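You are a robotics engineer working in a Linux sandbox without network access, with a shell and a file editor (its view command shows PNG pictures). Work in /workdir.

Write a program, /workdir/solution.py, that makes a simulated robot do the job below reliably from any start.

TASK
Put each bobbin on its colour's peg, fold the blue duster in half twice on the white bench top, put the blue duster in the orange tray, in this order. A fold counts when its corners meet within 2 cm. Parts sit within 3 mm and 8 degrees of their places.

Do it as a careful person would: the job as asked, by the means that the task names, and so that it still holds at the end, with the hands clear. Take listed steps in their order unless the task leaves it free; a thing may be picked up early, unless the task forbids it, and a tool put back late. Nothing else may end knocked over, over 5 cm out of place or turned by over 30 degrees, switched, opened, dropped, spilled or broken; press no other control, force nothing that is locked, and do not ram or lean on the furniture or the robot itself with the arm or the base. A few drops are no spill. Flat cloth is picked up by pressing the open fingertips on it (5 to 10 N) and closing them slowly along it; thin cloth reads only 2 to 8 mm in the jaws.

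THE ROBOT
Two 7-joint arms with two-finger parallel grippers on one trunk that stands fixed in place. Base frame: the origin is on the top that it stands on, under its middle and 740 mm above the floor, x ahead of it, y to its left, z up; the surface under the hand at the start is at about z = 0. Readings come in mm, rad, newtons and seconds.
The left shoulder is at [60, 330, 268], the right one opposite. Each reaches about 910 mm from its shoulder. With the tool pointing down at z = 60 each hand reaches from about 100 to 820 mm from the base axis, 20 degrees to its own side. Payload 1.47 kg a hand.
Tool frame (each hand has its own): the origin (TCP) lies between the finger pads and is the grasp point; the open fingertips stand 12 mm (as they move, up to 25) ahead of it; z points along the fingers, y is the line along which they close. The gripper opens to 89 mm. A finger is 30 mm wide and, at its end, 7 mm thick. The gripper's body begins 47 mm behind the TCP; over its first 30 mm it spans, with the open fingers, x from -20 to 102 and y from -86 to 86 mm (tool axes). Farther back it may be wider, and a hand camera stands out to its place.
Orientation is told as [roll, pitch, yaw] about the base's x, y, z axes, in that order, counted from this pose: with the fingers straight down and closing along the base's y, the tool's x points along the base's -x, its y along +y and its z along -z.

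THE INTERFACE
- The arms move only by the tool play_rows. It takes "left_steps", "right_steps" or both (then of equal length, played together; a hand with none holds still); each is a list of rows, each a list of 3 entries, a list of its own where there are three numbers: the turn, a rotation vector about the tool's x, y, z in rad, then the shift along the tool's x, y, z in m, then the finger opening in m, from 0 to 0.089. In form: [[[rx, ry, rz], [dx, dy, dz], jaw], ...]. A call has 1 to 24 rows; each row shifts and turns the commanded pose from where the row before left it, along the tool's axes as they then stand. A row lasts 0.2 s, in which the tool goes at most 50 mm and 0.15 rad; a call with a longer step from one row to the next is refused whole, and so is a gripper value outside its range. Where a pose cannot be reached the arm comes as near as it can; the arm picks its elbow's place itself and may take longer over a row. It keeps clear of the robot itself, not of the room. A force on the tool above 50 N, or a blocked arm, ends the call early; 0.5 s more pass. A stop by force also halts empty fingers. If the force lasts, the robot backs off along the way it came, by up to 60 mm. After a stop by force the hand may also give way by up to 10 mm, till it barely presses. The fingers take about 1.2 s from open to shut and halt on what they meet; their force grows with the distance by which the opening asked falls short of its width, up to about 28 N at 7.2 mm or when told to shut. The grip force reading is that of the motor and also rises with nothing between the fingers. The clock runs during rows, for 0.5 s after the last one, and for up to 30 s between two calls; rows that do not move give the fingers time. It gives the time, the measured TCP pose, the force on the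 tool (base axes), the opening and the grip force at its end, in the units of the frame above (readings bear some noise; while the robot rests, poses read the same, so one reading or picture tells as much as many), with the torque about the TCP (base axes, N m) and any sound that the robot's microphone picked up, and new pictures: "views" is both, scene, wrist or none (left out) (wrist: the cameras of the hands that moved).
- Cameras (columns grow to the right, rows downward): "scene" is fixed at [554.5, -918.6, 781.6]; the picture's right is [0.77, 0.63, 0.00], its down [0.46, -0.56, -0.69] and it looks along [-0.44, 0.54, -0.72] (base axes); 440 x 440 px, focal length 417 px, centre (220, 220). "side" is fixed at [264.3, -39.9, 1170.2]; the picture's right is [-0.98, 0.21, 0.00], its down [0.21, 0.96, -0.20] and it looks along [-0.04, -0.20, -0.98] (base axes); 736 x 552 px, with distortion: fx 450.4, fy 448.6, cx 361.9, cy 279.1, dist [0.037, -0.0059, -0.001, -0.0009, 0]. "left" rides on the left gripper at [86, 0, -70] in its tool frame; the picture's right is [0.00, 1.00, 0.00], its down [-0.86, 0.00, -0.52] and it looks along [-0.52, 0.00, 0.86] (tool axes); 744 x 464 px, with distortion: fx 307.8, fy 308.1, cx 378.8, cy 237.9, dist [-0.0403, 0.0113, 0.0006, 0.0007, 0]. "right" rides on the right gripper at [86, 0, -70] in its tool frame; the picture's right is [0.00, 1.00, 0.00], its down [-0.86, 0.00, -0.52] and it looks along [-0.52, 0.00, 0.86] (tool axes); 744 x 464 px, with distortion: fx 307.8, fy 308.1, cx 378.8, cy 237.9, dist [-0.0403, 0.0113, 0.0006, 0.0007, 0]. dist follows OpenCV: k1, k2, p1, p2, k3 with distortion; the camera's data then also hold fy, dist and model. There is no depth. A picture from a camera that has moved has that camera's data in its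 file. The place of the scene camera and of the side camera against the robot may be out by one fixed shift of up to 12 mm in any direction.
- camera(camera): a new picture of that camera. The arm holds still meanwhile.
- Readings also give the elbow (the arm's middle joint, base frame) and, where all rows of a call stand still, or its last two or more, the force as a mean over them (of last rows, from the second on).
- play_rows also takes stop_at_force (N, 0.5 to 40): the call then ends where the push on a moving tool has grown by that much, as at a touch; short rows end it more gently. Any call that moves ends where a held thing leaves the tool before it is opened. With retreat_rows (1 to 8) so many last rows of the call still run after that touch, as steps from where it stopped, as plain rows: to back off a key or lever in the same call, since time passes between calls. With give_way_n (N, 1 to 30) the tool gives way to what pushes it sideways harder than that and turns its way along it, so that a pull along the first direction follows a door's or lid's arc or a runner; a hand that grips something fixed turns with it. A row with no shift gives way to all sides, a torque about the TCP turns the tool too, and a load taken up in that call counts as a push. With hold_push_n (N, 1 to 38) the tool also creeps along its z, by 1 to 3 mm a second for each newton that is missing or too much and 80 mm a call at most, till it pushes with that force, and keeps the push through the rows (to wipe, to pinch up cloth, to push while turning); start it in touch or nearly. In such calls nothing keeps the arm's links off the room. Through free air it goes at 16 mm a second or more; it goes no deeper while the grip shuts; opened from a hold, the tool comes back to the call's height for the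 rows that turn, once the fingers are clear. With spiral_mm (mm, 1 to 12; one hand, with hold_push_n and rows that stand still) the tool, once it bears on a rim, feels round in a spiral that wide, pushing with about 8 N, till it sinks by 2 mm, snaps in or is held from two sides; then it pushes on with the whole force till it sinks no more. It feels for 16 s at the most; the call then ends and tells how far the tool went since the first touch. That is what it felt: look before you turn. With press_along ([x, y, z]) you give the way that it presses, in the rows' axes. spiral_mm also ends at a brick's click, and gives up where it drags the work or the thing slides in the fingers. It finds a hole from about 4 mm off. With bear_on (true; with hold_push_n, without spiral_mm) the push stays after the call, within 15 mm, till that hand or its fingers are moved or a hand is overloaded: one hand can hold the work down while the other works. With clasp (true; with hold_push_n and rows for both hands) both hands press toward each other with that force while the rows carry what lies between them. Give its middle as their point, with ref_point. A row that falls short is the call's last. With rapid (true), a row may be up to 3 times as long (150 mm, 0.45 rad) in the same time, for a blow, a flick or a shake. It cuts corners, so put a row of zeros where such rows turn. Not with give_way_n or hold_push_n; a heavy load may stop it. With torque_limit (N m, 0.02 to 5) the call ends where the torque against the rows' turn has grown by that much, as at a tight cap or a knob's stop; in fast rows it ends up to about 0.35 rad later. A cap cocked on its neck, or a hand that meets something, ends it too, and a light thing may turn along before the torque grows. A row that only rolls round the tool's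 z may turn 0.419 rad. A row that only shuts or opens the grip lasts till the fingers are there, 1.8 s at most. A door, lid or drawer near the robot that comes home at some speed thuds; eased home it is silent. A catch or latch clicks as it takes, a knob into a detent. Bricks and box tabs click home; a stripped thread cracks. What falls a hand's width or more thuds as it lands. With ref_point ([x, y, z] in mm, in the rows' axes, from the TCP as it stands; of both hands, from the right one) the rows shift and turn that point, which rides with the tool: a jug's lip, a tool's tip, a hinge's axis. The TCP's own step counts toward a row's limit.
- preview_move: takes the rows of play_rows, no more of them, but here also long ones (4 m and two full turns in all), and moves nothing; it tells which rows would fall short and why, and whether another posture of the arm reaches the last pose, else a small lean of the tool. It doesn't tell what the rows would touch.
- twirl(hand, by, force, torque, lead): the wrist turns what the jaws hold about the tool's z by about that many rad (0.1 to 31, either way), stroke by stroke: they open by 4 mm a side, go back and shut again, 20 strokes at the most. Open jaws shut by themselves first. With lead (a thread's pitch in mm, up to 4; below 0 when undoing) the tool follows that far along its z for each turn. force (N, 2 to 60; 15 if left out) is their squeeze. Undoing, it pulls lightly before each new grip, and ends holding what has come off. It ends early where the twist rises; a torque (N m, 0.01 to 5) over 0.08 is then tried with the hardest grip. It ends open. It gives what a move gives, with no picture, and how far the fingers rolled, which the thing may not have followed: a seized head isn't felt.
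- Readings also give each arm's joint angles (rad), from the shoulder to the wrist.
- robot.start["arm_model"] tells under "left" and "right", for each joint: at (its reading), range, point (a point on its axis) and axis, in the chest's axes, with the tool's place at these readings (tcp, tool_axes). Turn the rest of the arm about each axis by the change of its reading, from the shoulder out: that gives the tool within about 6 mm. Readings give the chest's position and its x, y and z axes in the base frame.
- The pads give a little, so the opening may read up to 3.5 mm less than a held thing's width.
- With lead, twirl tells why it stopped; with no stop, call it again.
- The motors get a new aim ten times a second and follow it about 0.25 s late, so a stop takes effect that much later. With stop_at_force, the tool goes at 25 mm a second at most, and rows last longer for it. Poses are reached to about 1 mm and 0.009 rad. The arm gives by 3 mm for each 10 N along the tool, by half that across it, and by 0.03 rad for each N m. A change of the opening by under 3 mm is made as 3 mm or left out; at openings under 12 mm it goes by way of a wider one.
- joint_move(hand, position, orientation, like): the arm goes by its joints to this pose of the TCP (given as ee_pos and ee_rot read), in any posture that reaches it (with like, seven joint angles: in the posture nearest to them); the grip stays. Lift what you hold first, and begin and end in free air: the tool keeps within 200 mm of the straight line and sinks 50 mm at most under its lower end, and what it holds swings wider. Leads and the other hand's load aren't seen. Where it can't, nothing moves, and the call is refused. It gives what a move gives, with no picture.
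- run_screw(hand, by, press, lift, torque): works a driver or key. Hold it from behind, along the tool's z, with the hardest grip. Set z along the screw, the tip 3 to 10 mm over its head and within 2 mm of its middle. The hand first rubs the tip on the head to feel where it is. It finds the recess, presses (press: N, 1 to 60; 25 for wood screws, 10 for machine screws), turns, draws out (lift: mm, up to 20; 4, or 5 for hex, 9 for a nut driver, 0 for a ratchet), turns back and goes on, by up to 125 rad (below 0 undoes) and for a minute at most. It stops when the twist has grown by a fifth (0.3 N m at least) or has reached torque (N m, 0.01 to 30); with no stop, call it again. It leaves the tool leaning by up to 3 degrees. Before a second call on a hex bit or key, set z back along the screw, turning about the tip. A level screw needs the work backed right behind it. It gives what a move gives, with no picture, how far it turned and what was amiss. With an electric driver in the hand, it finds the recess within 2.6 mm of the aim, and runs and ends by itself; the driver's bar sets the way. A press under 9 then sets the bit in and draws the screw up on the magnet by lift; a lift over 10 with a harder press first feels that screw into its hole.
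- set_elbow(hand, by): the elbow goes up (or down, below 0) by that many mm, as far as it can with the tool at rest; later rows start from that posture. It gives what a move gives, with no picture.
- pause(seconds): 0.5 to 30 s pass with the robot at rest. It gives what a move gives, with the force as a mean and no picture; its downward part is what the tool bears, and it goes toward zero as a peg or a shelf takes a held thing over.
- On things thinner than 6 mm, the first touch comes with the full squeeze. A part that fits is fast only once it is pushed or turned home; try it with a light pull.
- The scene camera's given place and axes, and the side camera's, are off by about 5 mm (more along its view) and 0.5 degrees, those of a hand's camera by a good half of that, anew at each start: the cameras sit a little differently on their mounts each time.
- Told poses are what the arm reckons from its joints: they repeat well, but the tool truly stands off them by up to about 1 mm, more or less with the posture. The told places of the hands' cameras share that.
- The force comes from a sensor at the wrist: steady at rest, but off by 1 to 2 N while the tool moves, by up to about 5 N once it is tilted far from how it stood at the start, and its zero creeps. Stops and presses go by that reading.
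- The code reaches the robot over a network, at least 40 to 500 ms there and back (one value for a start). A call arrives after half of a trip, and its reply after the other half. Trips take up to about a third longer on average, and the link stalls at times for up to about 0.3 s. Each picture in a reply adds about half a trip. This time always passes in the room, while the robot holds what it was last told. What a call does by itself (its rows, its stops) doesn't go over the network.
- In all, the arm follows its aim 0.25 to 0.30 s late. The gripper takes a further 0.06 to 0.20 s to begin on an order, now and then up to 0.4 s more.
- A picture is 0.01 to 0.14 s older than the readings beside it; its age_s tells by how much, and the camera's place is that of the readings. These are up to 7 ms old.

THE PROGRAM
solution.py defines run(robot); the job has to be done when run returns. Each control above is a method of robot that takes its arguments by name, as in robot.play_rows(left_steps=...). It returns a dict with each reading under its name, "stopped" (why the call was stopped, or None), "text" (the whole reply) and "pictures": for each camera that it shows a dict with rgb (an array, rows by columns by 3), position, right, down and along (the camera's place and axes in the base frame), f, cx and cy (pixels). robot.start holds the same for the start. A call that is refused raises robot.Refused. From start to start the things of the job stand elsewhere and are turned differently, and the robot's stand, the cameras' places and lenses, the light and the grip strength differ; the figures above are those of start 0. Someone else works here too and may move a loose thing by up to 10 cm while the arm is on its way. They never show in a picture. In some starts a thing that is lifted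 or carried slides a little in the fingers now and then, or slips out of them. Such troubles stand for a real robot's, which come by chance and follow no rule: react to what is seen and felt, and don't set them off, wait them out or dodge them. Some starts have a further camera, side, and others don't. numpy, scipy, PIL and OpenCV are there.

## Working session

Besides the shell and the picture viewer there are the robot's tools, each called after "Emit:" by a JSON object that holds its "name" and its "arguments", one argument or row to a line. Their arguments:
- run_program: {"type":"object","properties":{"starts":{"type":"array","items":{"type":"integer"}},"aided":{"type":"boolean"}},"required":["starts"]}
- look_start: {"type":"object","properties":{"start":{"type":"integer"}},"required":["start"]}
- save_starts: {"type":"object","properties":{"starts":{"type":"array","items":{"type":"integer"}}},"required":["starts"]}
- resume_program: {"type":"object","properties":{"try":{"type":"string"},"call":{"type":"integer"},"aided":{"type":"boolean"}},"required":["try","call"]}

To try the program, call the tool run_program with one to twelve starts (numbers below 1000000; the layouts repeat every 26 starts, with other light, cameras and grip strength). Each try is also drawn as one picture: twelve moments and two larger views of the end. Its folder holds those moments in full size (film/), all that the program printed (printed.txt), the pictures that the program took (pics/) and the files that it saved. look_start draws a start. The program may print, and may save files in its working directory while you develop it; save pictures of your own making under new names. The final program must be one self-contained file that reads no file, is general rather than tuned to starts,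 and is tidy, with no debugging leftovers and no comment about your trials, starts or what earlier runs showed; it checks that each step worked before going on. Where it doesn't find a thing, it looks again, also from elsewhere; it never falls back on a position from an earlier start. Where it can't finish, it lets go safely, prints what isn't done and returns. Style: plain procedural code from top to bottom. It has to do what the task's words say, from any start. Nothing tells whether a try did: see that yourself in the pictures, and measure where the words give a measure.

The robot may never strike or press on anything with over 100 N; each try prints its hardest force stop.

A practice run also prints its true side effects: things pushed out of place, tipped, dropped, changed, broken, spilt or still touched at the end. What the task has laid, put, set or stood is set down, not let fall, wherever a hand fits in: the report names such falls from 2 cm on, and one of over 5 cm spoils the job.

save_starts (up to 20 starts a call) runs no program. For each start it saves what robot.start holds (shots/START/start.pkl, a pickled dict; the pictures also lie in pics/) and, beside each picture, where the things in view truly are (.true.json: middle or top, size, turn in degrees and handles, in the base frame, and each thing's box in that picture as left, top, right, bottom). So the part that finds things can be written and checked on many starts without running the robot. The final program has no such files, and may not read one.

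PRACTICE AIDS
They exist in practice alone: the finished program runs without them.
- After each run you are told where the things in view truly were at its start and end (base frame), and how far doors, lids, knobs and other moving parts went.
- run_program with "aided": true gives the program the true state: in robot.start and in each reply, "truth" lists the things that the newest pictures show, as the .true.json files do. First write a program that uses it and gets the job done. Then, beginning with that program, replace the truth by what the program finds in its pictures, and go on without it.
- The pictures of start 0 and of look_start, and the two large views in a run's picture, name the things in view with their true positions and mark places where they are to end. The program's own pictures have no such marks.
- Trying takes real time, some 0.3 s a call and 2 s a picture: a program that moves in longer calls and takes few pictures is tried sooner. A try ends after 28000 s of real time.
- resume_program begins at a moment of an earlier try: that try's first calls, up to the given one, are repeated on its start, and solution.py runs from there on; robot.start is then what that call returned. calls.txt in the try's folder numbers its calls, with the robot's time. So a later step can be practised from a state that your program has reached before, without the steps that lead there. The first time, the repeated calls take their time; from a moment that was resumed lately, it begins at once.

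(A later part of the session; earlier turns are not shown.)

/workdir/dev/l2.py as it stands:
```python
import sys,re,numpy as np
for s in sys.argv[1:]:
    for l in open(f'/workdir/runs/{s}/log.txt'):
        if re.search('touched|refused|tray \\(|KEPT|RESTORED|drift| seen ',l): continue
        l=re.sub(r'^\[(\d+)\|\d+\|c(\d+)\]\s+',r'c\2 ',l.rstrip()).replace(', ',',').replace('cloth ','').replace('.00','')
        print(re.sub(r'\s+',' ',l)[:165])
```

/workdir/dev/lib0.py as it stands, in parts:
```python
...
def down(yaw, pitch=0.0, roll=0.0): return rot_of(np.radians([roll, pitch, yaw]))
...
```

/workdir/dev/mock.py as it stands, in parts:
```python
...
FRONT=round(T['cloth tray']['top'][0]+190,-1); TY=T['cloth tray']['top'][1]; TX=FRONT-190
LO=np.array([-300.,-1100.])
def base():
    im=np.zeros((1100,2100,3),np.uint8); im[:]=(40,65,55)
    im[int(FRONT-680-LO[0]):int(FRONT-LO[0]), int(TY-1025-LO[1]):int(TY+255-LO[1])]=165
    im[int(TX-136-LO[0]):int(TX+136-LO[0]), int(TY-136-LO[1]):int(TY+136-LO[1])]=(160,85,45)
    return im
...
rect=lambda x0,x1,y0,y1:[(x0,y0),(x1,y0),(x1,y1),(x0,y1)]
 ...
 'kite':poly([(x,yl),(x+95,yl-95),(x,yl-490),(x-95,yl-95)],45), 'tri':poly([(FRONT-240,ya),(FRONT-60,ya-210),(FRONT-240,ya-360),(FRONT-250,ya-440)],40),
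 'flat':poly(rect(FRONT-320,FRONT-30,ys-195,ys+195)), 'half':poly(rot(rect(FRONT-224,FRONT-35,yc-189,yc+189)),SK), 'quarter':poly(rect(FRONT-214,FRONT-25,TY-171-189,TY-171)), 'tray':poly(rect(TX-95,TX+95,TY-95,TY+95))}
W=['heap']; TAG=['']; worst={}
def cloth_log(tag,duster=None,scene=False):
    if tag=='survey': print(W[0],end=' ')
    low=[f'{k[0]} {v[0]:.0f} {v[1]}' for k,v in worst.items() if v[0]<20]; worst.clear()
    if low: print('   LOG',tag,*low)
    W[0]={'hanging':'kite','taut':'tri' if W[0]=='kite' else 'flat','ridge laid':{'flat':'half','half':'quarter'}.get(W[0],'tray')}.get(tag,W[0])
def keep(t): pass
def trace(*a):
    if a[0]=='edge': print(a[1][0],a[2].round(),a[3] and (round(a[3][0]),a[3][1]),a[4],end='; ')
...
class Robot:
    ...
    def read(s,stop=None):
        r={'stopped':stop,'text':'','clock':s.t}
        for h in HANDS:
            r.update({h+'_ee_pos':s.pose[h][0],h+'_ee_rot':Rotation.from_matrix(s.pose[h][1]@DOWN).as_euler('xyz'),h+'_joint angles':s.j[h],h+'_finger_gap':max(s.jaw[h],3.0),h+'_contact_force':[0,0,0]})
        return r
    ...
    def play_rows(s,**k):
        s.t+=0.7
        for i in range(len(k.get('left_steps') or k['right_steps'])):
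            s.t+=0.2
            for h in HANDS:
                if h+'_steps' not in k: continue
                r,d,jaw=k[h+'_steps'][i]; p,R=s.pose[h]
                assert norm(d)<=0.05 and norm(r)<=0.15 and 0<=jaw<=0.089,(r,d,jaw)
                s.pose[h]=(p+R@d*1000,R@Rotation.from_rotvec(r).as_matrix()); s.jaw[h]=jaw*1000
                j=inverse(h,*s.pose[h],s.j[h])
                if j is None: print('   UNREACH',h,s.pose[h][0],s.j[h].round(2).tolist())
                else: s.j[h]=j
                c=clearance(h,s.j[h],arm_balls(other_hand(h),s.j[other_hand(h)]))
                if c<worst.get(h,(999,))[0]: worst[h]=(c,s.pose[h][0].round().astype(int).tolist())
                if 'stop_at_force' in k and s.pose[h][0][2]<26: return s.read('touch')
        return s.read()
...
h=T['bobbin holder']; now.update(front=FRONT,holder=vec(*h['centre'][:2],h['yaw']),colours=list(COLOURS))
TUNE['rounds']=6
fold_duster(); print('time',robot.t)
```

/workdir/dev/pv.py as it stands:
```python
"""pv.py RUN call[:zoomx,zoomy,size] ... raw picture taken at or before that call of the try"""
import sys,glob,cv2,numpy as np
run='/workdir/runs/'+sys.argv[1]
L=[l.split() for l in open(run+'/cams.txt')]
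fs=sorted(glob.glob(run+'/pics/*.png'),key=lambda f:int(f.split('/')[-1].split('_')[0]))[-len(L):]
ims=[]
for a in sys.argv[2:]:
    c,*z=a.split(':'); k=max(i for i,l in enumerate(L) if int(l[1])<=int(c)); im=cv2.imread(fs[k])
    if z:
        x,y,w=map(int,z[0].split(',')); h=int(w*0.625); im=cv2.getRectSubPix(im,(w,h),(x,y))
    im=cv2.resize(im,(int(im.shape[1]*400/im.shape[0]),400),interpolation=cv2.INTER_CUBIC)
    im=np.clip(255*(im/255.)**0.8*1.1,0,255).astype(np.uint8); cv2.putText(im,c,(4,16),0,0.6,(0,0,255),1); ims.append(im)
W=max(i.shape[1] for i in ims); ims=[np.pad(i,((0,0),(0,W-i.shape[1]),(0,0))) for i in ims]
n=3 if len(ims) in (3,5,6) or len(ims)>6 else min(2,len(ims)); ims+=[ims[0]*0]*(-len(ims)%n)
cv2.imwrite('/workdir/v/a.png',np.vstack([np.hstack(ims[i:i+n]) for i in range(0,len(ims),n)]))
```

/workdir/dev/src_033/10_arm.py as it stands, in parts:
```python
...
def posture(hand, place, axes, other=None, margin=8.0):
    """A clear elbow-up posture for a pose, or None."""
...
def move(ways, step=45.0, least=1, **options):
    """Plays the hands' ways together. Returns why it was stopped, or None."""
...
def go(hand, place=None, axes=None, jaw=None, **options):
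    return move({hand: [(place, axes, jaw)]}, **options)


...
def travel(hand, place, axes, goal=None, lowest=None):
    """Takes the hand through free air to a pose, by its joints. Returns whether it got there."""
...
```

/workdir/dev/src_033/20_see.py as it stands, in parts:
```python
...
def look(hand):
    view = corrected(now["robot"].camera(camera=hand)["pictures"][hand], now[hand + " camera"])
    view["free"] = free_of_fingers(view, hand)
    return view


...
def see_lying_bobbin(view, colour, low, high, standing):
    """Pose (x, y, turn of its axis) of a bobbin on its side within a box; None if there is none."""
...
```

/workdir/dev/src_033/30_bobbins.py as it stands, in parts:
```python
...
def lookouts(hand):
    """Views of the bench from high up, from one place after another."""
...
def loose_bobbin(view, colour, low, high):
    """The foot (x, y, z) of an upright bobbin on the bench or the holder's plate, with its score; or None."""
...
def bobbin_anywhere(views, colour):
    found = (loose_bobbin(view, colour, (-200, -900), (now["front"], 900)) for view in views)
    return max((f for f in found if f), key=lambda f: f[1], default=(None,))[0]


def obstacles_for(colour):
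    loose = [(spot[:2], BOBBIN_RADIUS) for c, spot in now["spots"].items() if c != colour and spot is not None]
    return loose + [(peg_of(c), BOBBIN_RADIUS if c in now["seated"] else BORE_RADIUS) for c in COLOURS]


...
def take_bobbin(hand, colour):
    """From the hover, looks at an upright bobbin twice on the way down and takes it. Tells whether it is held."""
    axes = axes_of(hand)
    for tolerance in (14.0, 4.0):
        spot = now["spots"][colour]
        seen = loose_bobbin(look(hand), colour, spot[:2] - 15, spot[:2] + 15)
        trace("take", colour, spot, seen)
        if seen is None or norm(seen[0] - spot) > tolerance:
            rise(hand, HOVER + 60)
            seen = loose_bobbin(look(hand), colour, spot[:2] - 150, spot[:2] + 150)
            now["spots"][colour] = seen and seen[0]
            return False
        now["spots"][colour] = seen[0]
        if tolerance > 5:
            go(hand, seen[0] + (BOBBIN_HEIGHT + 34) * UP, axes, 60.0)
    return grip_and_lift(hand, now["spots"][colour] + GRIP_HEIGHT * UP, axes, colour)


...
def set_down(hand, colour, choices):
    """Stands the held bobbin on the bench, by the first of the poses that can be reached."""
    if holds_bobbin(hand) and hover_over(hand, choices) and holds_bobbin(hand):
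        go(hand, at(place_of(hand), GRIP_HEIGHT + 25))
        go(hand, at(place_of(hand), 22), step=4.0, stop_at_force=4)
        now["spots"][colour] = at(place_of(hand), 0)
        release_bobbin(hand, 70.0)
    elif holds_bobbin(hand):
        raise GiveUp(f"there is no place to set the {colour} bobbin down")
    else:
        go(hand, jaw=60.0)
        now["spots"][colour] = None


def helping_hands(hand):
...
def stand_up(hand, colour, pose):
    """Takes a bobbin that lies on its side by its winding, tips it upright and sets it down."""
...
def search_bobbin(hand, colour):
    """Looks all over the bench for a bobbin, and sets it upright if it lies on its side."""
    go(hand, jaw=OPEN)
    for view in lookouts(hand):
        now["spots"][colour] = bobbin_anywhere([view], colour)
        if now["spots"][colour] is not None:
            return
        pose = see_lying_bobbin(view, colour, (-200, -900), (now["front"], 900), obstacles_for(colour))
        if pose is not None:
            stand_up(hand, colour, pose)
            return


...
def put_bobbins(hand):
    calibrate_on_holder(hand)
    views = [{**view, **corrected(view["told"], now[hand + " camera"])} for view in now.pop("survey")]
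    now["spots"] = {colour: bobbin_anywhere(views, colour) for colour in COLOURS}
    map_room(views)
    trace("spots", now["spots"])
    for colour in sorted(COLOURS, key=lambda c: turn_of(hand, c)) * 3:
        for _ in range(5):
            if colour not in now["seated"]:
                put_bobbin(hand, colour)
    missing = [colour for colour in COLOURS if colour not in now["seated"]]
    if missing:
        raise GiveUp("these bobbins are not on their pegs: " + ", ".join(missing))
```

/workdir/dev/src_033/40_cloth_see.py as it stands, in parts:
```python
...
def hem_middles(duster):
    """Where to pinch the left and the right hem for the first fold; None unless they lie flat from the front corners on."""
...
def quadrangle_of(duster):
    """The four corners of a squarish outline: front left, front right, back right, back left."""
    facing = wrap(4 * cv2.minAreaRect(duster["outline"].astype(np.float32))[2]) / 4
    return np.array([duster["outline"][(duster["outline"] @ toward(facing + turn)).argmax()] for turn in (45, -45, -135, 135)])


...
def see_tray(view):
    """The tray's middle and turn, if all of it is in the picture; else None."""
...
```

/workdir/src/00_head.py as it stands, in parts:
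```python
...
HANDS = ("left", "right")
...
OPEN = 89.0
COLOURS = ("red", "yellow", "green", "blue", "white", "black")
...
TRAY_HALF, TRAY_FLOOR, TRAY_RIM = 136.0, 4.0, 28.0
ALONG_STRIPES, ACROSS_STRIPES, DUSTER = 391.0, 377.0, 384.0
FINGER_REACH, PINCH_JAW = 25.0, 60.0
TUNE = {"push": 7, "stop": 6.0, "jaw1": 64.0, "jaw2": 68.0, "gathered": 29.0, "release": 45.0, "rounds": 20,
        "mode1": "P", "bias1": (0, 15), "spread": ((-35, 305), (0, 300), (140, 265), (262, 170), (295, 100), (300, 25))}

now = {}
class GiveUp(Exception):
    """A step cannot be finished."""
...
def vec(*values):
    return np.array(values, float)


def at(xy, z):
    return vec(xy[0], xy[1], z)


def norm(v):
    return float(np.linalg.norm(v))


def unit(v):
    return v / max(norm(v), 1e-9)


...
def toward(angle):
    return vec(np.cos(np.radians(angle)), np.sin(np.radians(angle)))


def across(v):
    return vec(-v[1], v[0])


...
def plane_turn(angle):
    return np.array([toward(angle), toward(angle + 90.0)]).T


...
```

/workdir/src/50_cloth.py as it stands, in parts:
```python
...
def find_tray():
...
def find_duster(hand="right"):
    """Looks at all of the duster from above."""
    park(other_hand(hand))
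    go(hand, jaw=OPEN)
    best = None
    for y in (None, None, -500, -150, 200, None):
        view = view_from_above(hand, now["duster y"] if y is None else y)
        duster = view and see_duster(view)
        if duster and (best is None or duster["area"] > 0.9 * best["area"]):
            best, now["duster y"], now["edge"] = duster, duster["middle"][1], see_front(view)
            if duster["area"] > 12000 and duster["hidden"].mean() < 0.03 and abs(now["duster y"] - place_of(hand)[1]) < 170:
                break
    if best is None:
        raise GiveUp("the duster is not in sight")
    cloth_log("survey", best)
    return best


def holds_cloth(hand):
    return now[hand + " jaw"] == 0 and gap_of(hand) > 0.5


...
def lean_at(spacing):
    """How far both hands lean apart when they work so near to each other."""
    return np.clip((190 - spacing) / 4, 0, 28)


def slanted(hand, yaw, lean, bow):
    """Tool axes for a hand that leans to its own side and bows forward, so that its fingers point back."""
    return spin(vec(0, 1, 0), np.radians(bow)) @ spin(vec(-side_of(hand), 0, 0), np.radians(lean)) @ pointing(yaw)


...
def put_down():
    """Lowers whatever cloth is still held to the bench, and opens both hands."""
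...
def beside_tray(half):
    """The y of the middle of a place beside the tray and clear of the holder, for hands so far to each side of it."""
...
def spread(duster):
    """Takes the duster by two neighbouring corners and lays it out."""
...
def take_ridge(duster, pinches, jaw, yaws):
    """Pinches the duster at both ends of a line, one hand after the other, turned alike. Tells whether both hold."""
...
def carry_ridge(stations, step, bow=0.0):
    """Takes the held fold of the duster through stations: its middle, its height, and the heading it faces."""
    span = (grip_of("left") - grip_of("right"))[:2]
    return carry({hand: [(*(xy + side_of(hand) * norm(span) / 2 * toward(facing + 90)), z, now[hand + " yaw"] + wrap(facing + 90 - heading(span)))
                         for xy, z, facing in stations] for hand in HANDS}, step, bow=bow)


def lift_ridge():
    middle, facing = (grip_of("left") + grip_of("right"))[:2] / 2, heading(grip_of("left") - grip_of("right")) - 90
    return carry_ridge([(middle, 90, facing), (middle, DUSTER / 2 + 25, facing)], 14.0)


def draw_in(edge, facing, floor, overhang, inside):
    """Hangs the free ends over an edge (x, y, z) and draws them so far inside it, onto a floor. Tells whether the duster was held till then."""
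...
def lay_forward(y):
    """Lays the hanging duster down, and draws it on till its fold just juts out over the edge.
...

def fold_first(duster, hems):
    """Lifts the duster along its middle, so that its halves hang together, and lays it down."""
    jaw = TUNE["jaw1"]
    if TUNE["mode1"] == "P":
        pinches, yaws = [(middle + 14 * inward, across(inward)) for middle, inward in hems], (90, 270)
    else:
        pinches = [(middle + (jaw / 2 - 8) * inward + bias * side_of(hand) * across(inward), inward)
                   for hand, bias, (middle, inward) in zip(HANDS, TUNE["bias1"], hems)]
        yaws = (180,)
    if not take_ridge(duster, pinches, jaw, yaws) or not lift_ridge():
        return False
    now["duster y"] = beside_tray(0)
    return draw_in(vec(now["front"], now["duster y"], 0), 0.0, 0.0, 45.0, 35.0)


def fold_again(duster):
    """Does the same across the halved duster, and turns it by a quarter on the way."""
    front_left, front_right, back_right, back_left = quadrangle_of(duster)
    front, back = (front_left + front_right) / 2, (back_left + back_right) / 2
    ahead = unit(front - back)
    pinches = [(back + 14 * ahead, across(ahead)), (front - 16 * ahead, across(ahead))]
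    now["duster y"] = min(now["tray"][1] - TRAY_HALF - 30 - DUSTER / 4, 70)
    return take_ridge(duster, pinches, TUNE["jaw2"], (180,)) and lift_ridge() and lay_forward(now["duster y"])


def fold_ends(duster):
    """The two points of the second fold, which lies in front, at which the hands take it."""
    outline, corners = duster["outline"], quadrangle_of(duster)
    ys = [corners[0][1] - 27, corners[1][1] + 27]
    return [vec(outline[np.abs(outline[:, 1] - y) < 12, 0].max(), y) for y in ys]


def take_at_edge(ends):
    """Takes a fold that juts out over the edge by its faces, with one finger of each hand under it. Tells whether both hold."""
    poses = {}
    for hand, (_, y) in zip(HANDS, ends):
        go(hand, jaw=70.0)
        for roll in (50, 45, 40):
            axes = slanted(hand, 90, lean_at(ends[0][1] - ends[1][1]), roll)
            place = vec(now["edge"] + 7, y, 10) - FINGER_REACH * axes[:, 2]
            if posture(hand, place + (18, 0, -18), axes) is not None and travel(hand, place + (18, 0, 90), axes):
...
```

```bash
cd /workdir && cat src/20_see.py
```

```text
# ---------------------------------------------------------------- pictures

def corrected(picture, correction):
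    """The picture with its camera shifted and turned, in the camera's own axes."""
    frame = np.array([picture["right"], picture["down"], picture["along"]], float).T
    return {"rgb": picture["rgb"], "told": picture, "place": np.array(picture["position"], float) + frame @ correction[:3],
            "frame": frame @ Rotation.from_rotvec(correction[3:], degrees=True).as_matrix(),
            "matrix": np.array([[picture["f"], 0, picture["cx"]], [0, picture.get("fy", picture["f"]), picture["cy"]], [0, 0, 1.0]]),
            "dist": np.array(picture.get("dist", [0.0] * 5), float)}


def look(hand):
    view = corrected(now["robot"].camera(camera=hand)["pictures"][hand], now[hand + " camera"])
    view["free"] = free_of_fingers(view, hand)
    return view


def free_of_fingers(view, hand):
    """Mask of the part of a hand camera's picture that its own fingers do not hide."""
    mask = np.full(view["rgb"].shape[:2], 255, np.uint8)
    half = gap_of(hand) / 2
    for side in (-1, 1):
        for outline in (((half - 3, 28), (half + 12, 28), (half + 19, 5), (half + 22, -22), (half - 3, -22)),
                        ((half + 19, -8), (half + 62, -40), (half + 62, -50), (half - 3, -50), (half - 3, -20))):
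            corners = np.array([(x, side * y, z) for x in (-18, 18) for y, z in outline])
            pixels = np.column_stack(project(view, corners @ axes_of(hand).T + place_of(hand)))
            cv2.fillConvexPoly(mask, cv2.convexHull(pixels[pixels[:, 0] > -9000].astype(np.int32)), 0)
    mask[-22:] = 0
    return mask


def project(view, points):
    local = (np.asarray(points, float) - view["place"]) @ view["frame"]
    depth = np.maximum(local[..., 2], 1e-3)
    x, y = local[..., 0] / depth, local[..., 1] / depth
    square = np.minimum(x * x + y * y, 9.0)
    k1, k2, p1, p2, k3 = view["dist"]
    radial = 1 + square * (k1 + square * (k2 + square * k3))
    u = view["matrix"][0, 0] * (x * radial + 2 * p1 * x * y + p2 * (square + 2 * x * x)) + view["matrix"][0, 2]
    v = view["matrix"][1, 1] * (y * radial + p1 * (square + 2 * y * y) + 2 * p2 * x * y) + view["matrix"][1, 2]
    return np.where(square < 9, u, -9999.0), np.where(square < 9, v, -9999.0)


def rays(view, pixels):
    flat = cv2.undistortPoints(np.asarray(pixels, float).reshape(-1, 1, 2), view["matrix"], view["dist"]).reshape(-1, 2)
    return np.column_stack([flat, np.ones(len(flat))]) @ view["frame"].T


def on_level(view, pixels, z):
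    """Where the pixels' rays meet the level z."""
    lines = rays(view, pixels)
    return (view["place"] + lines * ((z - view["place"][2]) / lines[:, 2:]))[:, :2]


def sample(view, xy, z, image=None):
    """Colours at a two-dimensional array of points at heights z, and which of them are in sight."""
    u, v = (c.astype(np.float32) for c in project(view, np.dstack([xy, np.broadcast_to(z, xy.shape[:2])])))
    colours = cv2.remap(np.ascontiguousarray(view["rgb"] if image is None else image), u, v, cv2.INTER_LINEAR)
    return colours.astype(np.float32), cv2.remap(view["free"], u, v, cv2.INTER_LINEAR) == 255


def grid(low, high, cell):
    return np.dstack(np.meshgrid(np.arange(low[0], high[0], cell), np.arange(low[1], high[1], cell), indexing="ij"))


def bench_white(view):
    """The colour that the bench has in this picture."""
    if "white" not in view:
        colours, seen = sample(view, grid((-150, -900), (now["front"] - 20, 700), 12.0), 0)
        colours = colours[seen & (colours.min(axis=2) > 0.75 * colours.max(axis=2)) & (colours.max(axis=2) > 70)]
        view["white"] = np.median(colours, axis=0) if len(colours) > 20 else vec(150, 150, 150)
    return view["white"]


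def balanced(view, colours):
    """Colours against the bench's, which becomes (1, 1, 1)."""
    return colours / bench_white(view).astype(np.float32)


def colour_fit(shades, colour):
    """How well balanced shades fit a named colour, from 0 to 1."""
    red, green, blue = np.moveaxis(np.log(np.maximum(shades, 0.02)), -1, 0)
    hue, strength = np.degrees(np.arctan2(blue - green, red - green)), np.hypot(blue - green, red - green)
    light = (red + green + blue) / 3
    if colour == "white":
        return np.exp(-0.5 * (strength / 0.12) ** 4) * np.clip((light + 0.25) / 0.2, 0, 1)
    if colour == "black":
        return np.exp(-0.5 * (strength / 0.22) ** 4) * np.clip((-0.45 - light) / 0.25, 0, 1)
    middle, spread = HUES[colour]
    return np.exp(-0.5 * (wrap(hue - middle) / spread) ** 4) * np.clip((strength - 0.2) / 0.2, 0, 1)


def is_bare(shades):
    return (shades.min(axis=-1) > 0.55) & (shades.min(axis=-1) > 0.8 * shades.max(axis=-1))


def ring_mean(image, inner, outer, cell):
    reach = int(outer / cell) + 1
    distance = cell * np.hypot(*np.mgrid[-reach:reach + 1, -reach:reach + 1])
    kernel = ((distance >= inner) & (distance <= outer)).astype(np.float32)
    return cv2.filter2D(image.astype(np.float32), -1, kernel / kernel.sum(), borderType=cv2.BORDER_CONSTANT)


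def rim_points(view, centre, radius, z, reach, spokes=48):
    """Points of sharpest change of colour near a circle, with the strength of that change."""
    step = reach / 12
    radii = radius + step * np.arange(-16, 17)
    spokes = np.array([toward(a) for a in np.arange(spokes) * 360.0 / spokes])
    colours, seen = sample(view, centre + spokes[:, None] * radii[None, :, None], z)
    change = np.linalg.norm(ndimage.gaussian_filter1d(balanced(view, colours), 1.5, axis=1, order=1), axis=2)
    rows, best = np.arange(len(spokes)), change[:, 4:-4].argmax(axis=1) + 4
    before, peak, after = change[rows, best - 1], change[rows, best], change[rows, best + 1]
    offset = np.clip(0.5 * (after - before) / np.maximum(2 * peak - before - after, 1e-6), -0.5, 0.5)
    good = seen.all(axis=1) & (peak >= before) & (peak >= after) & (peak * 12 > 0.06)
    return (centre + spokes * (radii[best] + step * offset)[:, None])[good]


def fit_circle(view, centre, radius, z, reaches):
    """Centre of a circle of known size near a guess, and the share of its rim that was found."""
    share = 0.0
    for reach in reaches:
        points = rim_points(view, centre, radius, z, reach)
        if len(points) < 10:
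            return centre, 0.0
        fit = least_squares(lambda c: np.linalg.norm(points - c, axis=1) - radius, centre, loss="cauchy", f_scale=reach / 5)
        centre, share = fit.x, np.sum(np.abs(fit.fun) < 1.3) / 48
    return centre, share


# ---------------------------------------------------------------- bobbins and holder in pictures

def see_bobbin(view, colour, low, high, top=BOBBIN_HEIGHT, cell=1.5):
    """The middle of the best upright bobbin of a colour within a box, and its score; None if there is none."""
    xy = grid(np.asarray(low) - 25, np.asarray(high) + 25, cell)
    colours, seen = sample(view, xy, top)
    shades = balanced(view, cv2.GaussianBlur(colours, (0, 0), 1.0 / cell))
    light = np.log(shades.mean(axis=2) + 0.03)
    flange = ring_mean(light, 8, 16, cell)
    evenness = np.sqrt(np.maximum(ring_mean(light * light, 8, 16, cell) - flange ** 2, 0))
    bore = flange - ring_mean(light, 0, 3.2, cell)
    score = ring_mean(colour_fit(shades, colour) * seen, 7, 17, cell) ** 2 * np.clip(bore - 1.5 * evenness, 0, 0.5)
    for hand in HANDS:
        score[np.linalg.norm(xy - foot(hand), axis=2) < 80] = 0
    for _ in range(3):
        best = np.unravel_index(score.argmax(), score.shape)
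        if score[best] < 0.04:
            break
        centre, bore_share = fit_circle(view, xy[best], BORE_RADIUS, top, (3.0, 2.0))
        centre, share = fit_circle(view, centre, BOBBIN_RADIUS, top, (2.5, 1.5))
        if share + bore_share > 1.0 and share > 0.3 and norm(centre - xy[best]) < 4:
            return centre, float(score[best]) * (share + bore_share)
        score[np.linalg.norm(xy - xy[best], axis=2) < 15] = 0
    return None


def lying_scores(view, colour, poses, level):
    """How well a bobbin on its side fits the picture at each of the poses (x, y, turn of its axis)."""
    middle = np.column_stack([poses[:, :2], np.full(len(poses), level + BOBBIN_RADIUS)])
    axis = np.column_stack([toward(poses[:, 2]).T, np.zeros(len(poses))])
    side = np.cross(axis, view["place"] - middle)
    side /= np.linalg.norm(side, axis=1, keepdims=True)
    facing = np.cross(side, axis)

    def share(name, lengths, radius, angles):
        points = np.stack([middle + s * axis + radius * (toward(a)[0] * facing + toward(a)[1] * side)
                           for s in lengths for a in angles], axis=1)
        colours, seen = sample(view, points[..., :2], points[..., 2])
        return (colour_fit(balanced(view, colours), name) * seen).mean(axis=1)

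    flanges = [share(colour, [s], BOBBIN_RADIUS, (-60, -30, 0, 30, 60)) for s in (-21.5, 21.5)]
    winding = share("copper", (-17, -9, 0, 9, 17), WINDING_RADIUS, (-55, -25, 0, 25, 55))
    beyond = share("copper", (-12, 0, 12), WINDING_RADIUS + 2, (-90, 90)) + share("copper", (-22, 22), BOBBIN_RADIUS, (-40, 0, 40))
    return winding * (1 - beyond / 2) * np.sqrt(flanges[0] * flanges[1])


def see_lying_bobbin(view, colour, low, high, standing):
    """Pose (x, y, turn of its axis) of a bobbin on its side within a box; None if there is none."""
    xy = grid(np.asarray(low) - 15, np.asarray(high) + 15, 3.0)
    colours, seen = sample(view, xy, 25.0)
    copper = colour_fit(balanced(view, colours), "copper") * seen
    blobs = ring_mean(copper, 0, 14, 3.0) - ring_mean(copper, 32, 40, 3.0)
    for spot, radius in standing:
        blobs[np.linalg.norm(xy - spot, axis=2) < radius + 6] = 0
    best = (0.4, None)
    for _ in range(10):
        peak = np.unravel_index(blobs.argmax(), blobs.shape)
        if blobs[peak] < 0.3:
            break
        blobs[np.linalg.norm(xy - xy[peak], axis=2) < 25] = 0
        pose = vec(*xy[peak], 0)
        for steps in ((3, 3, 18), (1, 1, 3)):
            poses = pose + steps * np.array(list(itertools.product(range(-5, 6), repeat=3)))
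            scores = lying_scores(view, colour, poses, level_at(pose[:2]))
            pose = poses[scores.argmax()]
        if scores.max() > best[0]:
            best = (scores.max(), poses[scores > 0.92 * scores.max()].mean(axis=0))
    return best[1]


def peg_places(pose):
    return pose[:2] + PEG_GRID @ plane_turn(pose[2]).T


def search_holder(view, low, high, colours=None, seated=(), cell=3.0):
    """Rough pose (x, y, turn) of the holder within a box, its pegs' colours and a score up to 1."""
    xy = grid(np.asarray(low) - 110, np.asarray(high) + 110, cell)
    discs = {}
    for colour in COLOURS:
        level, radius = (PLATE_TOP + BOBBIN_HEIGHT, BOBBIN_RADIUS) if colour in seated else (PLATE_TOP, DISC_RADIUS)
        shades, seen = sample(view, xy, level)
        fit = colour_fit(balanced(view, shades), colour) * seen
        discs[colour] = np.maximum(ring_mean(fit, 0, radius - 2, cell) - 0.8 * ring_mean(fit, radius + 2, radius + 10, cell), 0)
    any_disc = np.max(list(discs.values()), axis=0)
    maps = [any_disc] * 6 if colours is None else [discs[colour] for colour in colours]
    edge, best = int(80 / cell), (-1.0, None, None)
    rows, columns = np.array(any_disc.shape) - edge
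    for turn in np.arange(0.0, 180.0 if colours is None else 360.0, 3.0):
        offsets = np.rint(peg_places(vec(0, 0, turn)) / cell).astype(int)
        total = sum(m[edge + i:rows + i, edge + j:columns + j] for m, (i, j) in zip(maps, offsets))
        if total.max() > best[0]:
            index = np.array(np.unravel_index(total.argmax(), total.shape)) + edge
            best = (float(total.max()), vec(*xy[tuple(index)], turn), index + offsets)
    table = np.array([[discs[colour][tuple(cell_index)] for colour in COLOURS] for cell_index in best[2]])
    if colours is None:
        colours = [COLOURS[k] for k in linear_sum_assignment(-table)[1]]
    return best[1], colours, float(np.mean([table[i, COLOURS.index(colour)] for i, colour in enumerate(colours)]))


def disc_rims(view, pose, reach):
    rims = [rim_points(view, peg, DISC_RADIUS, PLATE_TOP, reach, 60) for peg in peg_places(pose)]
    return np.vstack(rims), np.repeat(np.arange(6), [len(rim) for rim in rims])


def fit_holder(view, pose, reaches=(5.0, 3.0, 1.5)):
    """The holder's pose from the rims of its colour discs, and how many rim points agree with it."""
    count = 0
    for reach in reaches:
        points, owners = disc_rims(view, pose, reach)
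        if len(points) < 20:
            return pose, 0
        fit = least_squares(lambda p: np.linalg.norm(points - peg_places(p)[owners], axis=1) - DISC_RADIUS,
                            pose, loss="cauchy", f_scale=reach / 5)
        pose, count = fit.x, int(np.sum(np.abs(fit.fun) < 0.7))
    return pose, count


def calibrate(views, poses):
    """The hand camera's seat on its mount, and the holder's pose, from views of it from several sides."""
    guess = np.concatenate([np.zeros(6), np.median(poses, axis=0)])
    for reach in (4.0, 2.5, 1.5):
        seen = []
        for view, pose in zip(views, poses):
            points, owners = disc_rims(view, pose, reach)
            near = np.abs(np.linalg.norm(points - peg_places(pose)[owners], axis=1) - DISC_RADIUS) < reach / 2
            pixels = np.column_stack(project(view, np.column_stack([points, np.full(len(points), PLATE_TOP)])))
            seen.append((view["told"], pixels[near], owners[near]))

        def misfit(values):
            parts = [values[:3] / 2.5, values[3:6] / 0.25]
            for told, pixels, owners in seen:
                points = on_level(corrected(told, values[:6]), pixels, PLATE_TOP)
                parts.append((np.linalg.norm(points - peg_places(values[6:])[owners], axis=1) - DISC_RADIUS) / reach)
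            return np.concatenate(parts)

        guess = least_squares(misfit, guess).x
        views = [{**view, **corrected(view["told"], guess[:6])} for view in views]
        poses = [fit_holder(view, guess[6:])[0] for view in views]
    return guess[:6], guess[6:], float(np.abs(np.array(poses) - guess[6:]).max())


def on_holder(xy, margin=0.0):
    return np.all(np.abs((xy - now["holder"][:2]) @ plane_turn(now["holder"][2])) < PLATE_HALF + margin, axis=-1)


def level_at(xy):
    return PLATE_TOP if on_holder(xy) else 0.0


def bench_edge(view, axis, sign, low, high):
    """Where the bench ends along x (axis 0) or y (axis 1) within a box, and how much of that edge is seen."""
    xy = grid(low, high, 3.0)
    colours, seen = sample(view, xy, 0)
    shades, seen, xy = (np.moveaxis(a, axis, 0)[::sign] for a in (balanced(view, colours), seen, xy))
    white = seen & is_bare(shades)
    change = np.abs(shades[3:-3] - shades[4:-2]).max(axis=2) * (white[:-6] & seen[6:])
    best = ndimage.gaussian_filter1d(change.sum(axis=1), 1.0).argmax()
    return float(xy[best + 3, 0, axis] + sign * 1.5), 3.0 * np.sum(change[max(best - 1, 0):best + 2].sum(axis=0) > 0.15)


def map_room(views):
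    """Notes for each place on the bench how far it is from the nearest edge or thing, the loose bobbins aside."""
    xy = grid(MAP_CORNER, (now["front"] + 20, -MAP_CORNER[1]), MAP_CELL)
    bare = np.zeros(xy.shape[:2], bool)
    for view in views:
        colours, seen = sample(view, xy, 0)
        bare |= seen & is_bare(balanced(view, colours))
    for spot in now["spots"].values():
        bare |= spot is not None and np.linalg.norm(xy - spot[:2], axis=2) < 2 * BOBBIN_RADIUS
    bare &= (xy[..., 0] > now["front"] - BENCH_DEPTH + 20) & (xy[..., 0] < now["front"] - 10)
    for centre in (foot("left"), foot("right"), vec(0, 0)):
        bare &= np.linalg.norm(xy - centre, axis=2) > 65
    now["room"] = ndimage.distance_transform_edt(bare) * MAP_CELL


def room_at(xy):
    return ndimage.map_coordinates(now["room"], np.reshape((xy - MAP_CORNER) / MAP_CELL, (-1, 2)).T, order=1).reshape(np.shape(xy)[:-1])
```

```bash
cd /workdir && python3 dev/l2.py 013_start41 | sed -n '76,112p' | cut -c1-140; python3 dev/pv.py 013_start41 54 58 64 65 69 70
```

```text
c151 lowered [ 0.8 -0.1 40.7] (0.20,0.30,-2.20)
c152 STOPPED play_rows stopped in row 3 (right hand): it sank and bears again,or is held from two sides; the commanded pose is now t (379.10
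c152 spiral [ 1.3 -0.2 25.1]
c156 holder [ 35.7 -172. 177.3] 120
c158 holder [ 35.9 -172. 177.5] 121
c158 truth over peg (-31,-134,84) 4 peg [ -30.5 -135.1] H (37,-172,24) 177
c159 lowered [-0.6 0.4 39.8] (0.10,0.60,-2.20)
c160 STOPPED play_rows stopped in row 3 (right hand): it sank and bears again,or is held from two sides; the commanded pose is now t (379.10
c160 spiral [ 0.3 0.3 28.3]
c164 holder [ 35.7 -172. 177.4] 125
c166 holder [ 35.6 -172. 177.3] 123
c166 truth over peg (-32,-135,85) 4 peg [ -30.7 -134.8] H (37,-172,24) 177
c167 lowered [ 0.7 -0.2 24.9] (4.30,0,-0.40)
c168 STOPPED play_rows stopped in row 3 (right hand): it sank and bears again,or is held from two sides; the commanded pose is now t (379.10
c168 spiral [ 3.4 -1.5 5.2]
c171 seated green ([ -30.6 -134.8],0.97) [ -30.7 -134.8]
c217 bobbin blue [ 219.5 -351.9 0. ] pitch None
c221 take blue [ 219.5 -351.9 0. ] None
c230 bobbin blue [ 218. -355.5 0. ] pitch -22
c234 take blue [ 218. -355.5 0. ] ([ 239. -335.7 0. ],0.10)
c241 bobbin blue [ 219.4 -353. 0. ] pitch -22
c245 take blue [ 219.4 -353. 0. ] None
c252 bobbin blue [ 218.9 -355.2 0. ] pitch -22
c256 take blue [ 218.9 -355.2 0. ] ([ 238.2 -332.9 0. ],0.10)
c263 GAVE UP these bobbins are not on their pegs: blue
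```

View /workdir/v/a.png

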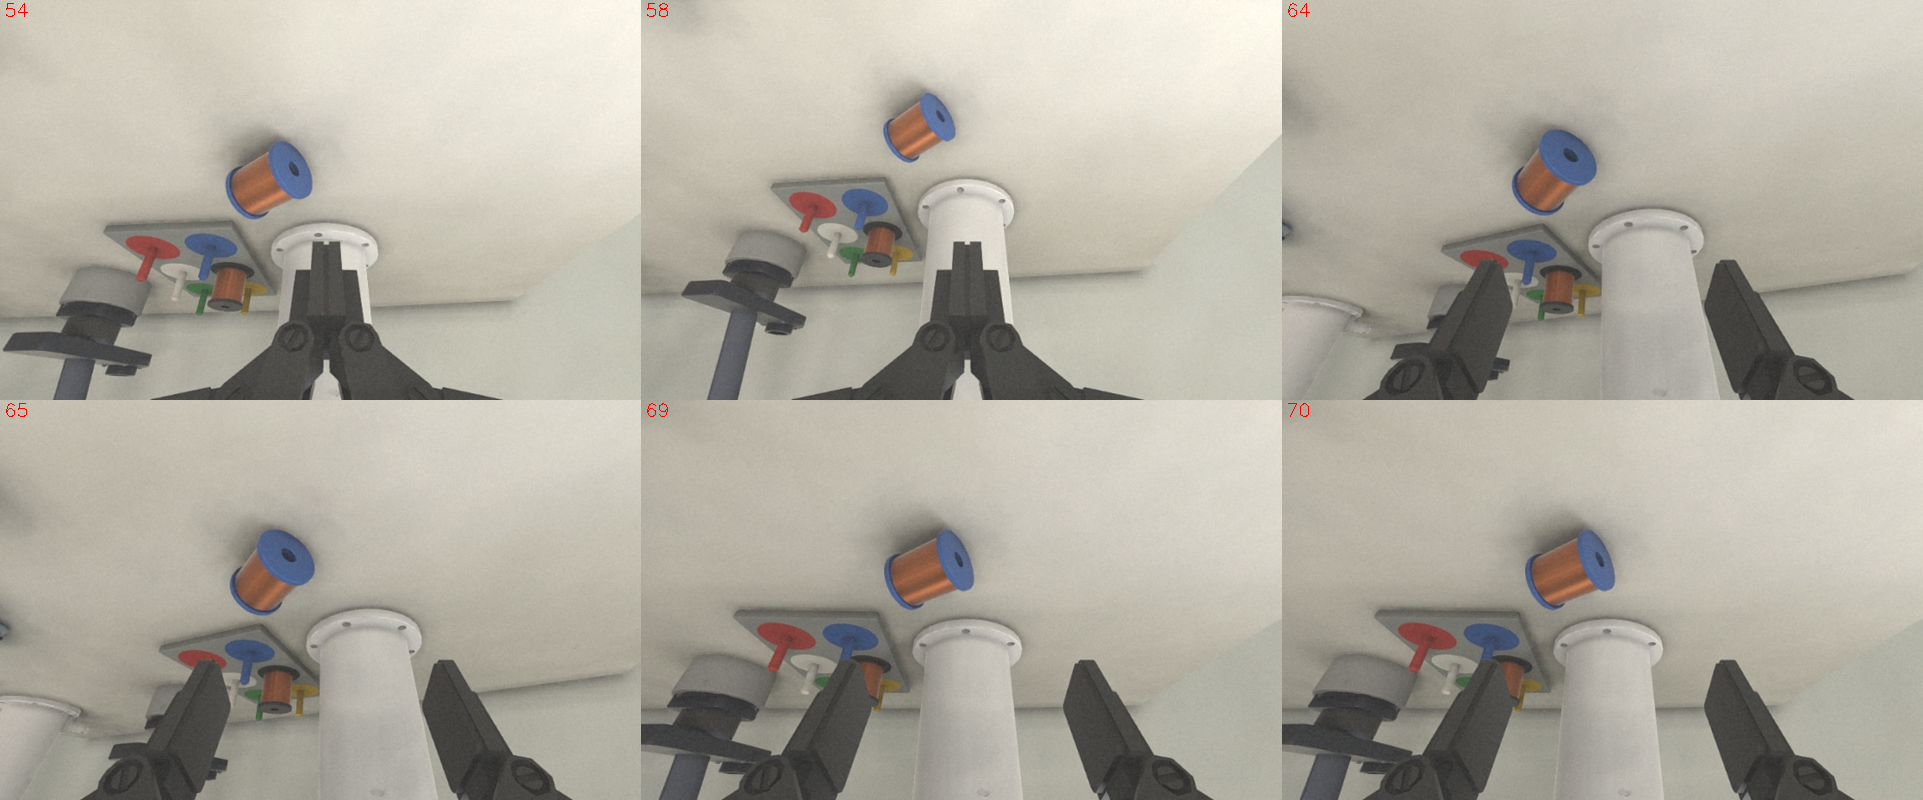

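```bash
cd /workdir && python3 - <<'EOF'
p='src/30_bobbins.py'; s=open(p).read()
def sub(a,b):
    global s
    assert s.count(a)==1,(s.count(a),a); s=s.replace(a,b)
sub('''            now["spots"][colour] = seen and seen[0]
''','''            now["spots"][colour] = seen[0] if seen and seen[1] > 0.45 else None
''')
sub('''        now["spots"][colour] = bobbin_anywhere([view], colour)
        if now["spots"][colour] is not None:
            return
        pose = see_lying_bobbin(view, colour, (-200, -900), (now["front"], 900), obstacles_for(colour))
        if pose is not None:
            stand_up(hand, colour, pose)
            return
''','''        box = (-200, -900), (now["front"], 900)
        upright, lying = loose_bobbin(view, colour, *box), see_lying_bobbin(view, colour, *box, obstacles_for(colour))
        trace("search", colour, upright, lying)
        if upright and (lying is None or upright[1] > 0.6):
            now["spots"][colour] = upright[0]
            return
        if lying is not None:
            stand_up(hand, colour, lying)
            return
''')
sub('''    go(hand, jaw=OPEN)
    for view in lookouts(hand):''','''    now["spots"][colour] = None
    go(hand, jaw=OPEN)
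    for view in lookouts(hand):''')
sub('''    missing = [colour for colour in COLOURS if colour not in now["seated"]]
    if missing:
        raise GiveUp("these bobbins are not on their pegs: " + ", ".join(missing))
''','''    go(hand, jaw=OPEN)
    missing = [colour for colour in COLOURS if colour not in now["seated"]]
    if missing:
        raise GiveUp("these bobbins are not on their pegs: " + ", ".join(missing))
''')
open(p,'w').write(s)

p='src/50_cloth.py'; s=open(p).read()
a=s.index('def fold_first'); 
s=s[:a]+'''def fold_first(duster, hems):
    """Lifts the duster along its middle, so that its halves hang together, and lays it down."""
    pinches = [(middle + 14 * inward, across(inward)) for middle, inward in hems]
    if not take_ridge(duster, pinches, TUNE["jaw1"], (90, 270)) or not lift_ridge():
        return False
    now["duster y"] = beside_tray(0)
    return draw_in(vec(now["front"], now["duster y"], 0), 0.0, 0.0, 45.0, 35.0)


def fold_again(duster):
    """Does the same across the halved duster, and turns it by a quarter on the way."""
    front_left, front_right, back_right, back_left = quadrangle_of(duster)
    front, back = (front_left + front_right) / 2, (back_left + back_right) / 2
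    ahead = unit(front - back)
    pinches = [(back + 14 * ahead, across(ahead)), (front - 16 * ahead, across(ahead))]
    now["duster y"] = min(now["tray"][1] - TRAY_HALF - 30 - DUSTER / 4, 70)
    return take_ridge(duster, pinches, TUNE["jaw2"], (180,)) and lift_ridge() and lay_forward(now["duster y"])


def fold_ends(duster):
    """The two points of the second fold, which lies in front, at which the hands take it."""
    outline, corners = duster["outline"], quadrangle_of(duster)
    ys = [corners[0][1] - 27, corners[1][1] + 27]
    return [vec(outline[np.abs(outline[:, 1] - y) < 12, 0].max(), y) for y in ys]


def juts_out(duster):
    trace("ends", now["edge"], fold_ends(duster))
    return all(14 < x - now["edge"] < 42 for x, _ in fold_ends(duster))


def take_at_edge(ends):
    """Takes a fold that juts out over the edge by its faces, with one finger of each hand under it. Tells whether both hold."""
    poses = {}
    for hand, (_, y) in zip(HANDS, ends):
        go(hand, jaw=70.0)
        for bow in (50, 45, 40):
            axes = slanted(hand, 90, lean_at(ends[0][1] - ends[1][1]), bow)
            place = vec(now["edge"] + 7, y, 10) - FINGER_REACH * axes[:, 2]
            if posture(hand, place + (18, 0, -18), axes) is not None and travel(hand, place + (18, 0, 90), axes):
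                poses[hand], now[hand + " yaw"] = (place, axes), 90.0
                trace("edge pose", hand, bow, place)
                break
    if len(poses) == 2 and not move({hand: [(place + (out, 0, -18), axes, None) for out in (18, 0)]
                                     for hand, (place, axes) in poses.items()}, stop_at_force=6):
        move({hand: [(*pose, 0.0)] for hand, pose in poses.items()}, least=10)
        cloth_log("scooped")
    return all(holds_cloth(hand) for hand in HANDS)


def lay_in_tray(duster):
    """Takes the folded duster by its second fold and draws it into the tray over its rim."""
    if not take_at_edge(fold_ends(duster)) or not lift_ridge():
        return False
    if not carry_ridge([(now["tray"][:2] + (TRAY_HALF + 70, 0), 260, 0.0)], 22.0):
        return False
    seen = see_tray(look("left"))
    trace("tray again", seen, now["tray"])
    if seen is not None and norm(seen[:2] - now["tray"][:2]) > 10:
        now["tray"] = seen
    now["duster y"] = now["tray"][1]
    rim = at(now["tray"][:2] + TRAY_HALF * toward(now["tray"][2]), TRAY_RIM)
    return draw_in(rim, now["tray"][2], TRAY_FLOOR, 20.0, 28.0)


def is_folded(duster, folds):
    """Whether the duster has the outline that so many folds give it."""
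    corners = quadrangle_of(duster)
    sides = np.linalg.norm(corners - np.roll(corners, -1, axis=0), axis=1)
    fill = duster["area"] / cv2.contourArea(corners.astype(np.float32))
    trace("outline", folds, corners.round().tolist(), sides, fill)
    return np.abs(sides - DUSTER / vec(folds, 2, folds, 2)).max() < TUNE["slack"] and abs(fill - 1.05) < TUNE["slack"] / 250


def in_tray(duster):
    return np.abs((duster["outline"] - now["tray"][:2]) @ plane_turn(now["tray"][2])).max() < TRAY_HALF - 4


def fold_duster():
    """Looks at the duster and takes the next step, until it lies in the tray folded twice; a spoilt fold is done afresh."""
    find_tray()
    now["duster y"], folds = now["tray"][1] - 350, 0
    for _ in range(TUNE["rounds"]):
        duster = find_duster()
        if folds and not is_folded(duster, folds):
            folds = 0
        keep(f"folds{folds}_{_}")
        if folds == 2 and in_tray(duster):
            return
        if folds == 2 and juts_out(duster):
            lay_in_tray(duster)
        elif folds == 1:
            folds += fold_again(duster)
        elif hem_middles(duster):
            folds = int(fold_first(duster, hem_middles(duster)))
        else:
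            folds = 0
            spread(duster)
        put_down()
    raise GiveUp("the duster is not folded and in the tray")
'''
open(p,'w').write(s)
p='src/00_head.py'; s=open(p).read()
sub('''"mode1": "P", "bias1": (0, 15), ''','''"slack": 25, ''')
open(p,'w').write(s)

p='dev/mock.py'; s=open(p).read()
sub("im[int(FRONT-680-LO[0]):int(FRONT-LO[0]),","im[int(FRONT-680-LO[0]):int(FRONT+10-LO[0]),")
sub("rect(FRONT-214,FRONT-25,TY-171-189,TY-171)","rect(FRONT-160,FRONT+35,min(TY-262,70)-95,min(TY-262,70)+95)")
sub("s.pose[h][0][2]<26:","s.pose[h][0][2]<26 and s.pose[h][0][0]<FRONT+15:")
sub("TUNE['rounds']=6","TUNE['rounds']=7")
open(p,'w').write(s)
EOF
nproc; for l in 0 6 4 15 24 14 3; do (python3 dev/mock.py $l > v/mock$l.txt 2>&1 &) ; done; sleep 100; for l in 0 6 4 15 24 14 3; do echo "== $l"; cut -c1-230 v/mock$l.txt | tail -12; done
```

```text
2
== 0
quarter    UNREACH left [509. -50. 117.] [0.49, 1.39, 0.0, 0.5, 0.54, 1.96, -0.99]
   UNREACH left [509. -50. 117.] [0.49, 1.39, 0.0, 0.5, 0.54, 1.96, -0.99]
quarter    UNREACH left [509. -50. 117.] [0.49, 1.39, 0.0, 0.5, 0.54, 1.96, -0.99]
   UNREACH left [509. -50. 117.] [0.49, 1.39, 0.0, 0.5, 0.54, 1.96, -0.99]
quarter    UNREACH left [509. -50. 117.] [0.49, 1.39, 0.0, 0.5, 0.54, 1.96, -0.99]
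   UNREACH left [509. -50. 117.] [0.49, 1.39, 0.0, 0.5, 0.54, 1.96, -0.99]
Traceback (most recent call last):
  File "/workdir/dev/mock.py", line 74, in <module>
    fold_duster(); print('time',robot.t)
    ~~~~~~~~~~~^^
  File "<string>", line 1717, in fold_duster
GiveUp: the duster is not folded and in the tray
== 6
quarter    UNREACH left [555.  -0. 118.] [0.39, 1.26, 0.0, 0.67, 0.48, 1.81, -1.2]
   UNREACH left [555.  -0. 118.] [0.39, 1.26, 0.0, 0.67, 0.48, 1.81, -1.2]
quarter    UNREACH left [555.  -0. 118.] [0.39, 1.26, 0.0, 0.67, 0.48, 1.81, -1.2]
   UNREACH left [555.  -0. 118.] [0.39, 1.26, 0.0, 0.67, 0.48, 1.81, -1.2]
quarter    UNREACH left [555.  -0. 118.] [0.39, 1.26, 0.0, 0.67, 0.48, 1.81, -1.2]
   UNREACH left [555.  -0. 118.] [0.39, 1.26, 0.0, 0.67, 0.48, 1.81, -1.2]
Traceback (most recent call last):
  File "/workdir/dev/mock.py", line 74, in <module>
    fold_duster(); print('time',robot.t)
    ~~~~~~~~~~~^^
  File "<string>", line 1717, in fold_duster
GiveUp: the duster is not folded and in the tray
== 4
   UNREACH left [559.  90. 117.] [0.28, 1.28, 0.0, 0.68, 0.39, 1.98, -1.22]
   UNREACH right [559. -74. 117.] [0.3, 1.35, 0.0, 0.56, 0.42, 2.02, 1.97]
   UNREACH left [559.  90. 117.] [0.28, 1.28, 0.0, 0.68, 0.39, 1.98, -1.22]
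   UNREACH right [559. -74. 117.] [0.3, 1.35, 0.0, 0.56, 0.42, 2.02, 1.97]
   UNREACH right [559. -74. 117.] [0.3, 1.35, 0.0, 0.56, 0.42, 2.02, 1.97]
Traceback (most recent call last):
  File "/workdir/dev/mock.py", line 74, in <module>
    fold_duster(); print('time',robot.t)
    ~~~~~~~~~~~^^
  File "<string>", line 1701, in fold_duster
  File "<string>", line 1221, in find_duster
GiveUp: the duster is not in sight
== 15
<string>:1054: RuntimeWarning: overflow encountered in multiply
heap flat l [283. 170.] (90, 0) True; r [ 283. -192.] (90, 0) True; half l [292. -11.] (180, 0) True; r [449. -11.] (180, 0) True;    LOG pinched right r 16 [449, -11, 24]
   LOG ridge hangs l 8 [258, 98, 230] r 4 [291, -17, 228]
   LOG ridge down l 16 [246, 146, 213] r 16 [240, -12, 214]
   UNREACH left [559. 152.  97.] [0.18, 1.32, 0.0, 0.46, 0.35, 2.18, -1.24]
   UNREACH left [559. 152. 107.] [0.18, 1.32, 0.0, 0.46, 0.35, 2.18, -1.24]
   UNREACH left [559. 152. 117.] [0.18, 1.32, 0.0, 0.46, 0.35, 2.18, -1.24]
   UNREACH left [559. 152. 117.] [0.18, 1.32, 0.0, 0.46, 0.35, 2.18, -1.24]
quarter tray time 316.3999999999959
== 24
heap flat l [283. 310.] None False; flat l [283. 310.] None False; flat l [283. 310.] None False; flat l [283. 310.] None False; flat l [283. 310.] None False; flat l [283. 310.] None False; Traceback (most recent call last):
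  File "/workdir/dev/mock.py", line 74, in <module>
    fold_duster(); print('time',robot.t)
    ~~~~~~~~~~~^^
  File "<string>", line 1717, in fold_duster
GiveUp: the duster is not folded and in the tray
== 14
quarter    UNREACH left [555.  -0. 118.] [0.39, 1.26, 0.0, 0.67, 0.48, 1.81, -1.2]
   UNREACH left [555.  -0. 118.] [0.39, 1.26, 0.0, 0.67, 0.48, 1.81, -1.2]
quarter    UNREACH left [555.  -0. 118.] [0.39, 1.26, 0.0, 0.67, 0.48, 1.81, -1.2]
   UNREACH left [555.  -0. 118.] [0.39, 1.26, 0.0, 0.67, 0.48, 1.81, -1.2]
quarter    UNREACH left [555.  -0. 118.] [0.39, 1.26, 0.0, 0.67, 0.48, 1.81, -1.2]
   UNREACH left [555.  -0. 118.] [0.39, 1.26, 0.0, 0.67, 0.48, 1.81, -1.2]
Traceback (most recent call last):
  File "/workdir/dev/mock.py", line 74, in <module>
    fold_duster(); print('time',robot.t)
    ~~~~~~~~~~~^^
  File "<string>", line 1717, in fold_duster
GiveUp: the duster is not folded and in the tray
== 3
quarter    UNREACH left [509. -50. 117.] [0.49, 1.39, 0.0, 0.5, 0.54, 1.96, -0.99]
   UNREACH left [509. -50. 117.] [0.49, 1.39, 0.0, 0.5, 0.54, 1.96, -0.99]
quarter    UNREACH left [509. -50. 117.] [0.49, 1.39, 0.0, 0.5, 0.54, 1.96, -0.99]
   UNREACH left [509. -50. 117.] [0.49, 1.39, 0.0, 0.5, 0.54, 1.96, -0.99]
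quarter    UNREACH left [509. -50. 117.] [0.49, 1.39, 0.0, 0.5, 0.54, 1.96, -0.99]
   UNREACH left [509. -50. 117.] [0.49, 1.39, 0.0, 0.5, 0.54, 1.96, -0.99]
Traceback (most recent call last):
  File "/workdir/dev/mock.py", line 74, in <module>
    fold_duster(); print('time',robot.t)
    ~~~~~~~~~~~^^
  File "<string>", line 1717, in fold_duster
GiveUp: the duster is not folded and in the tray
```

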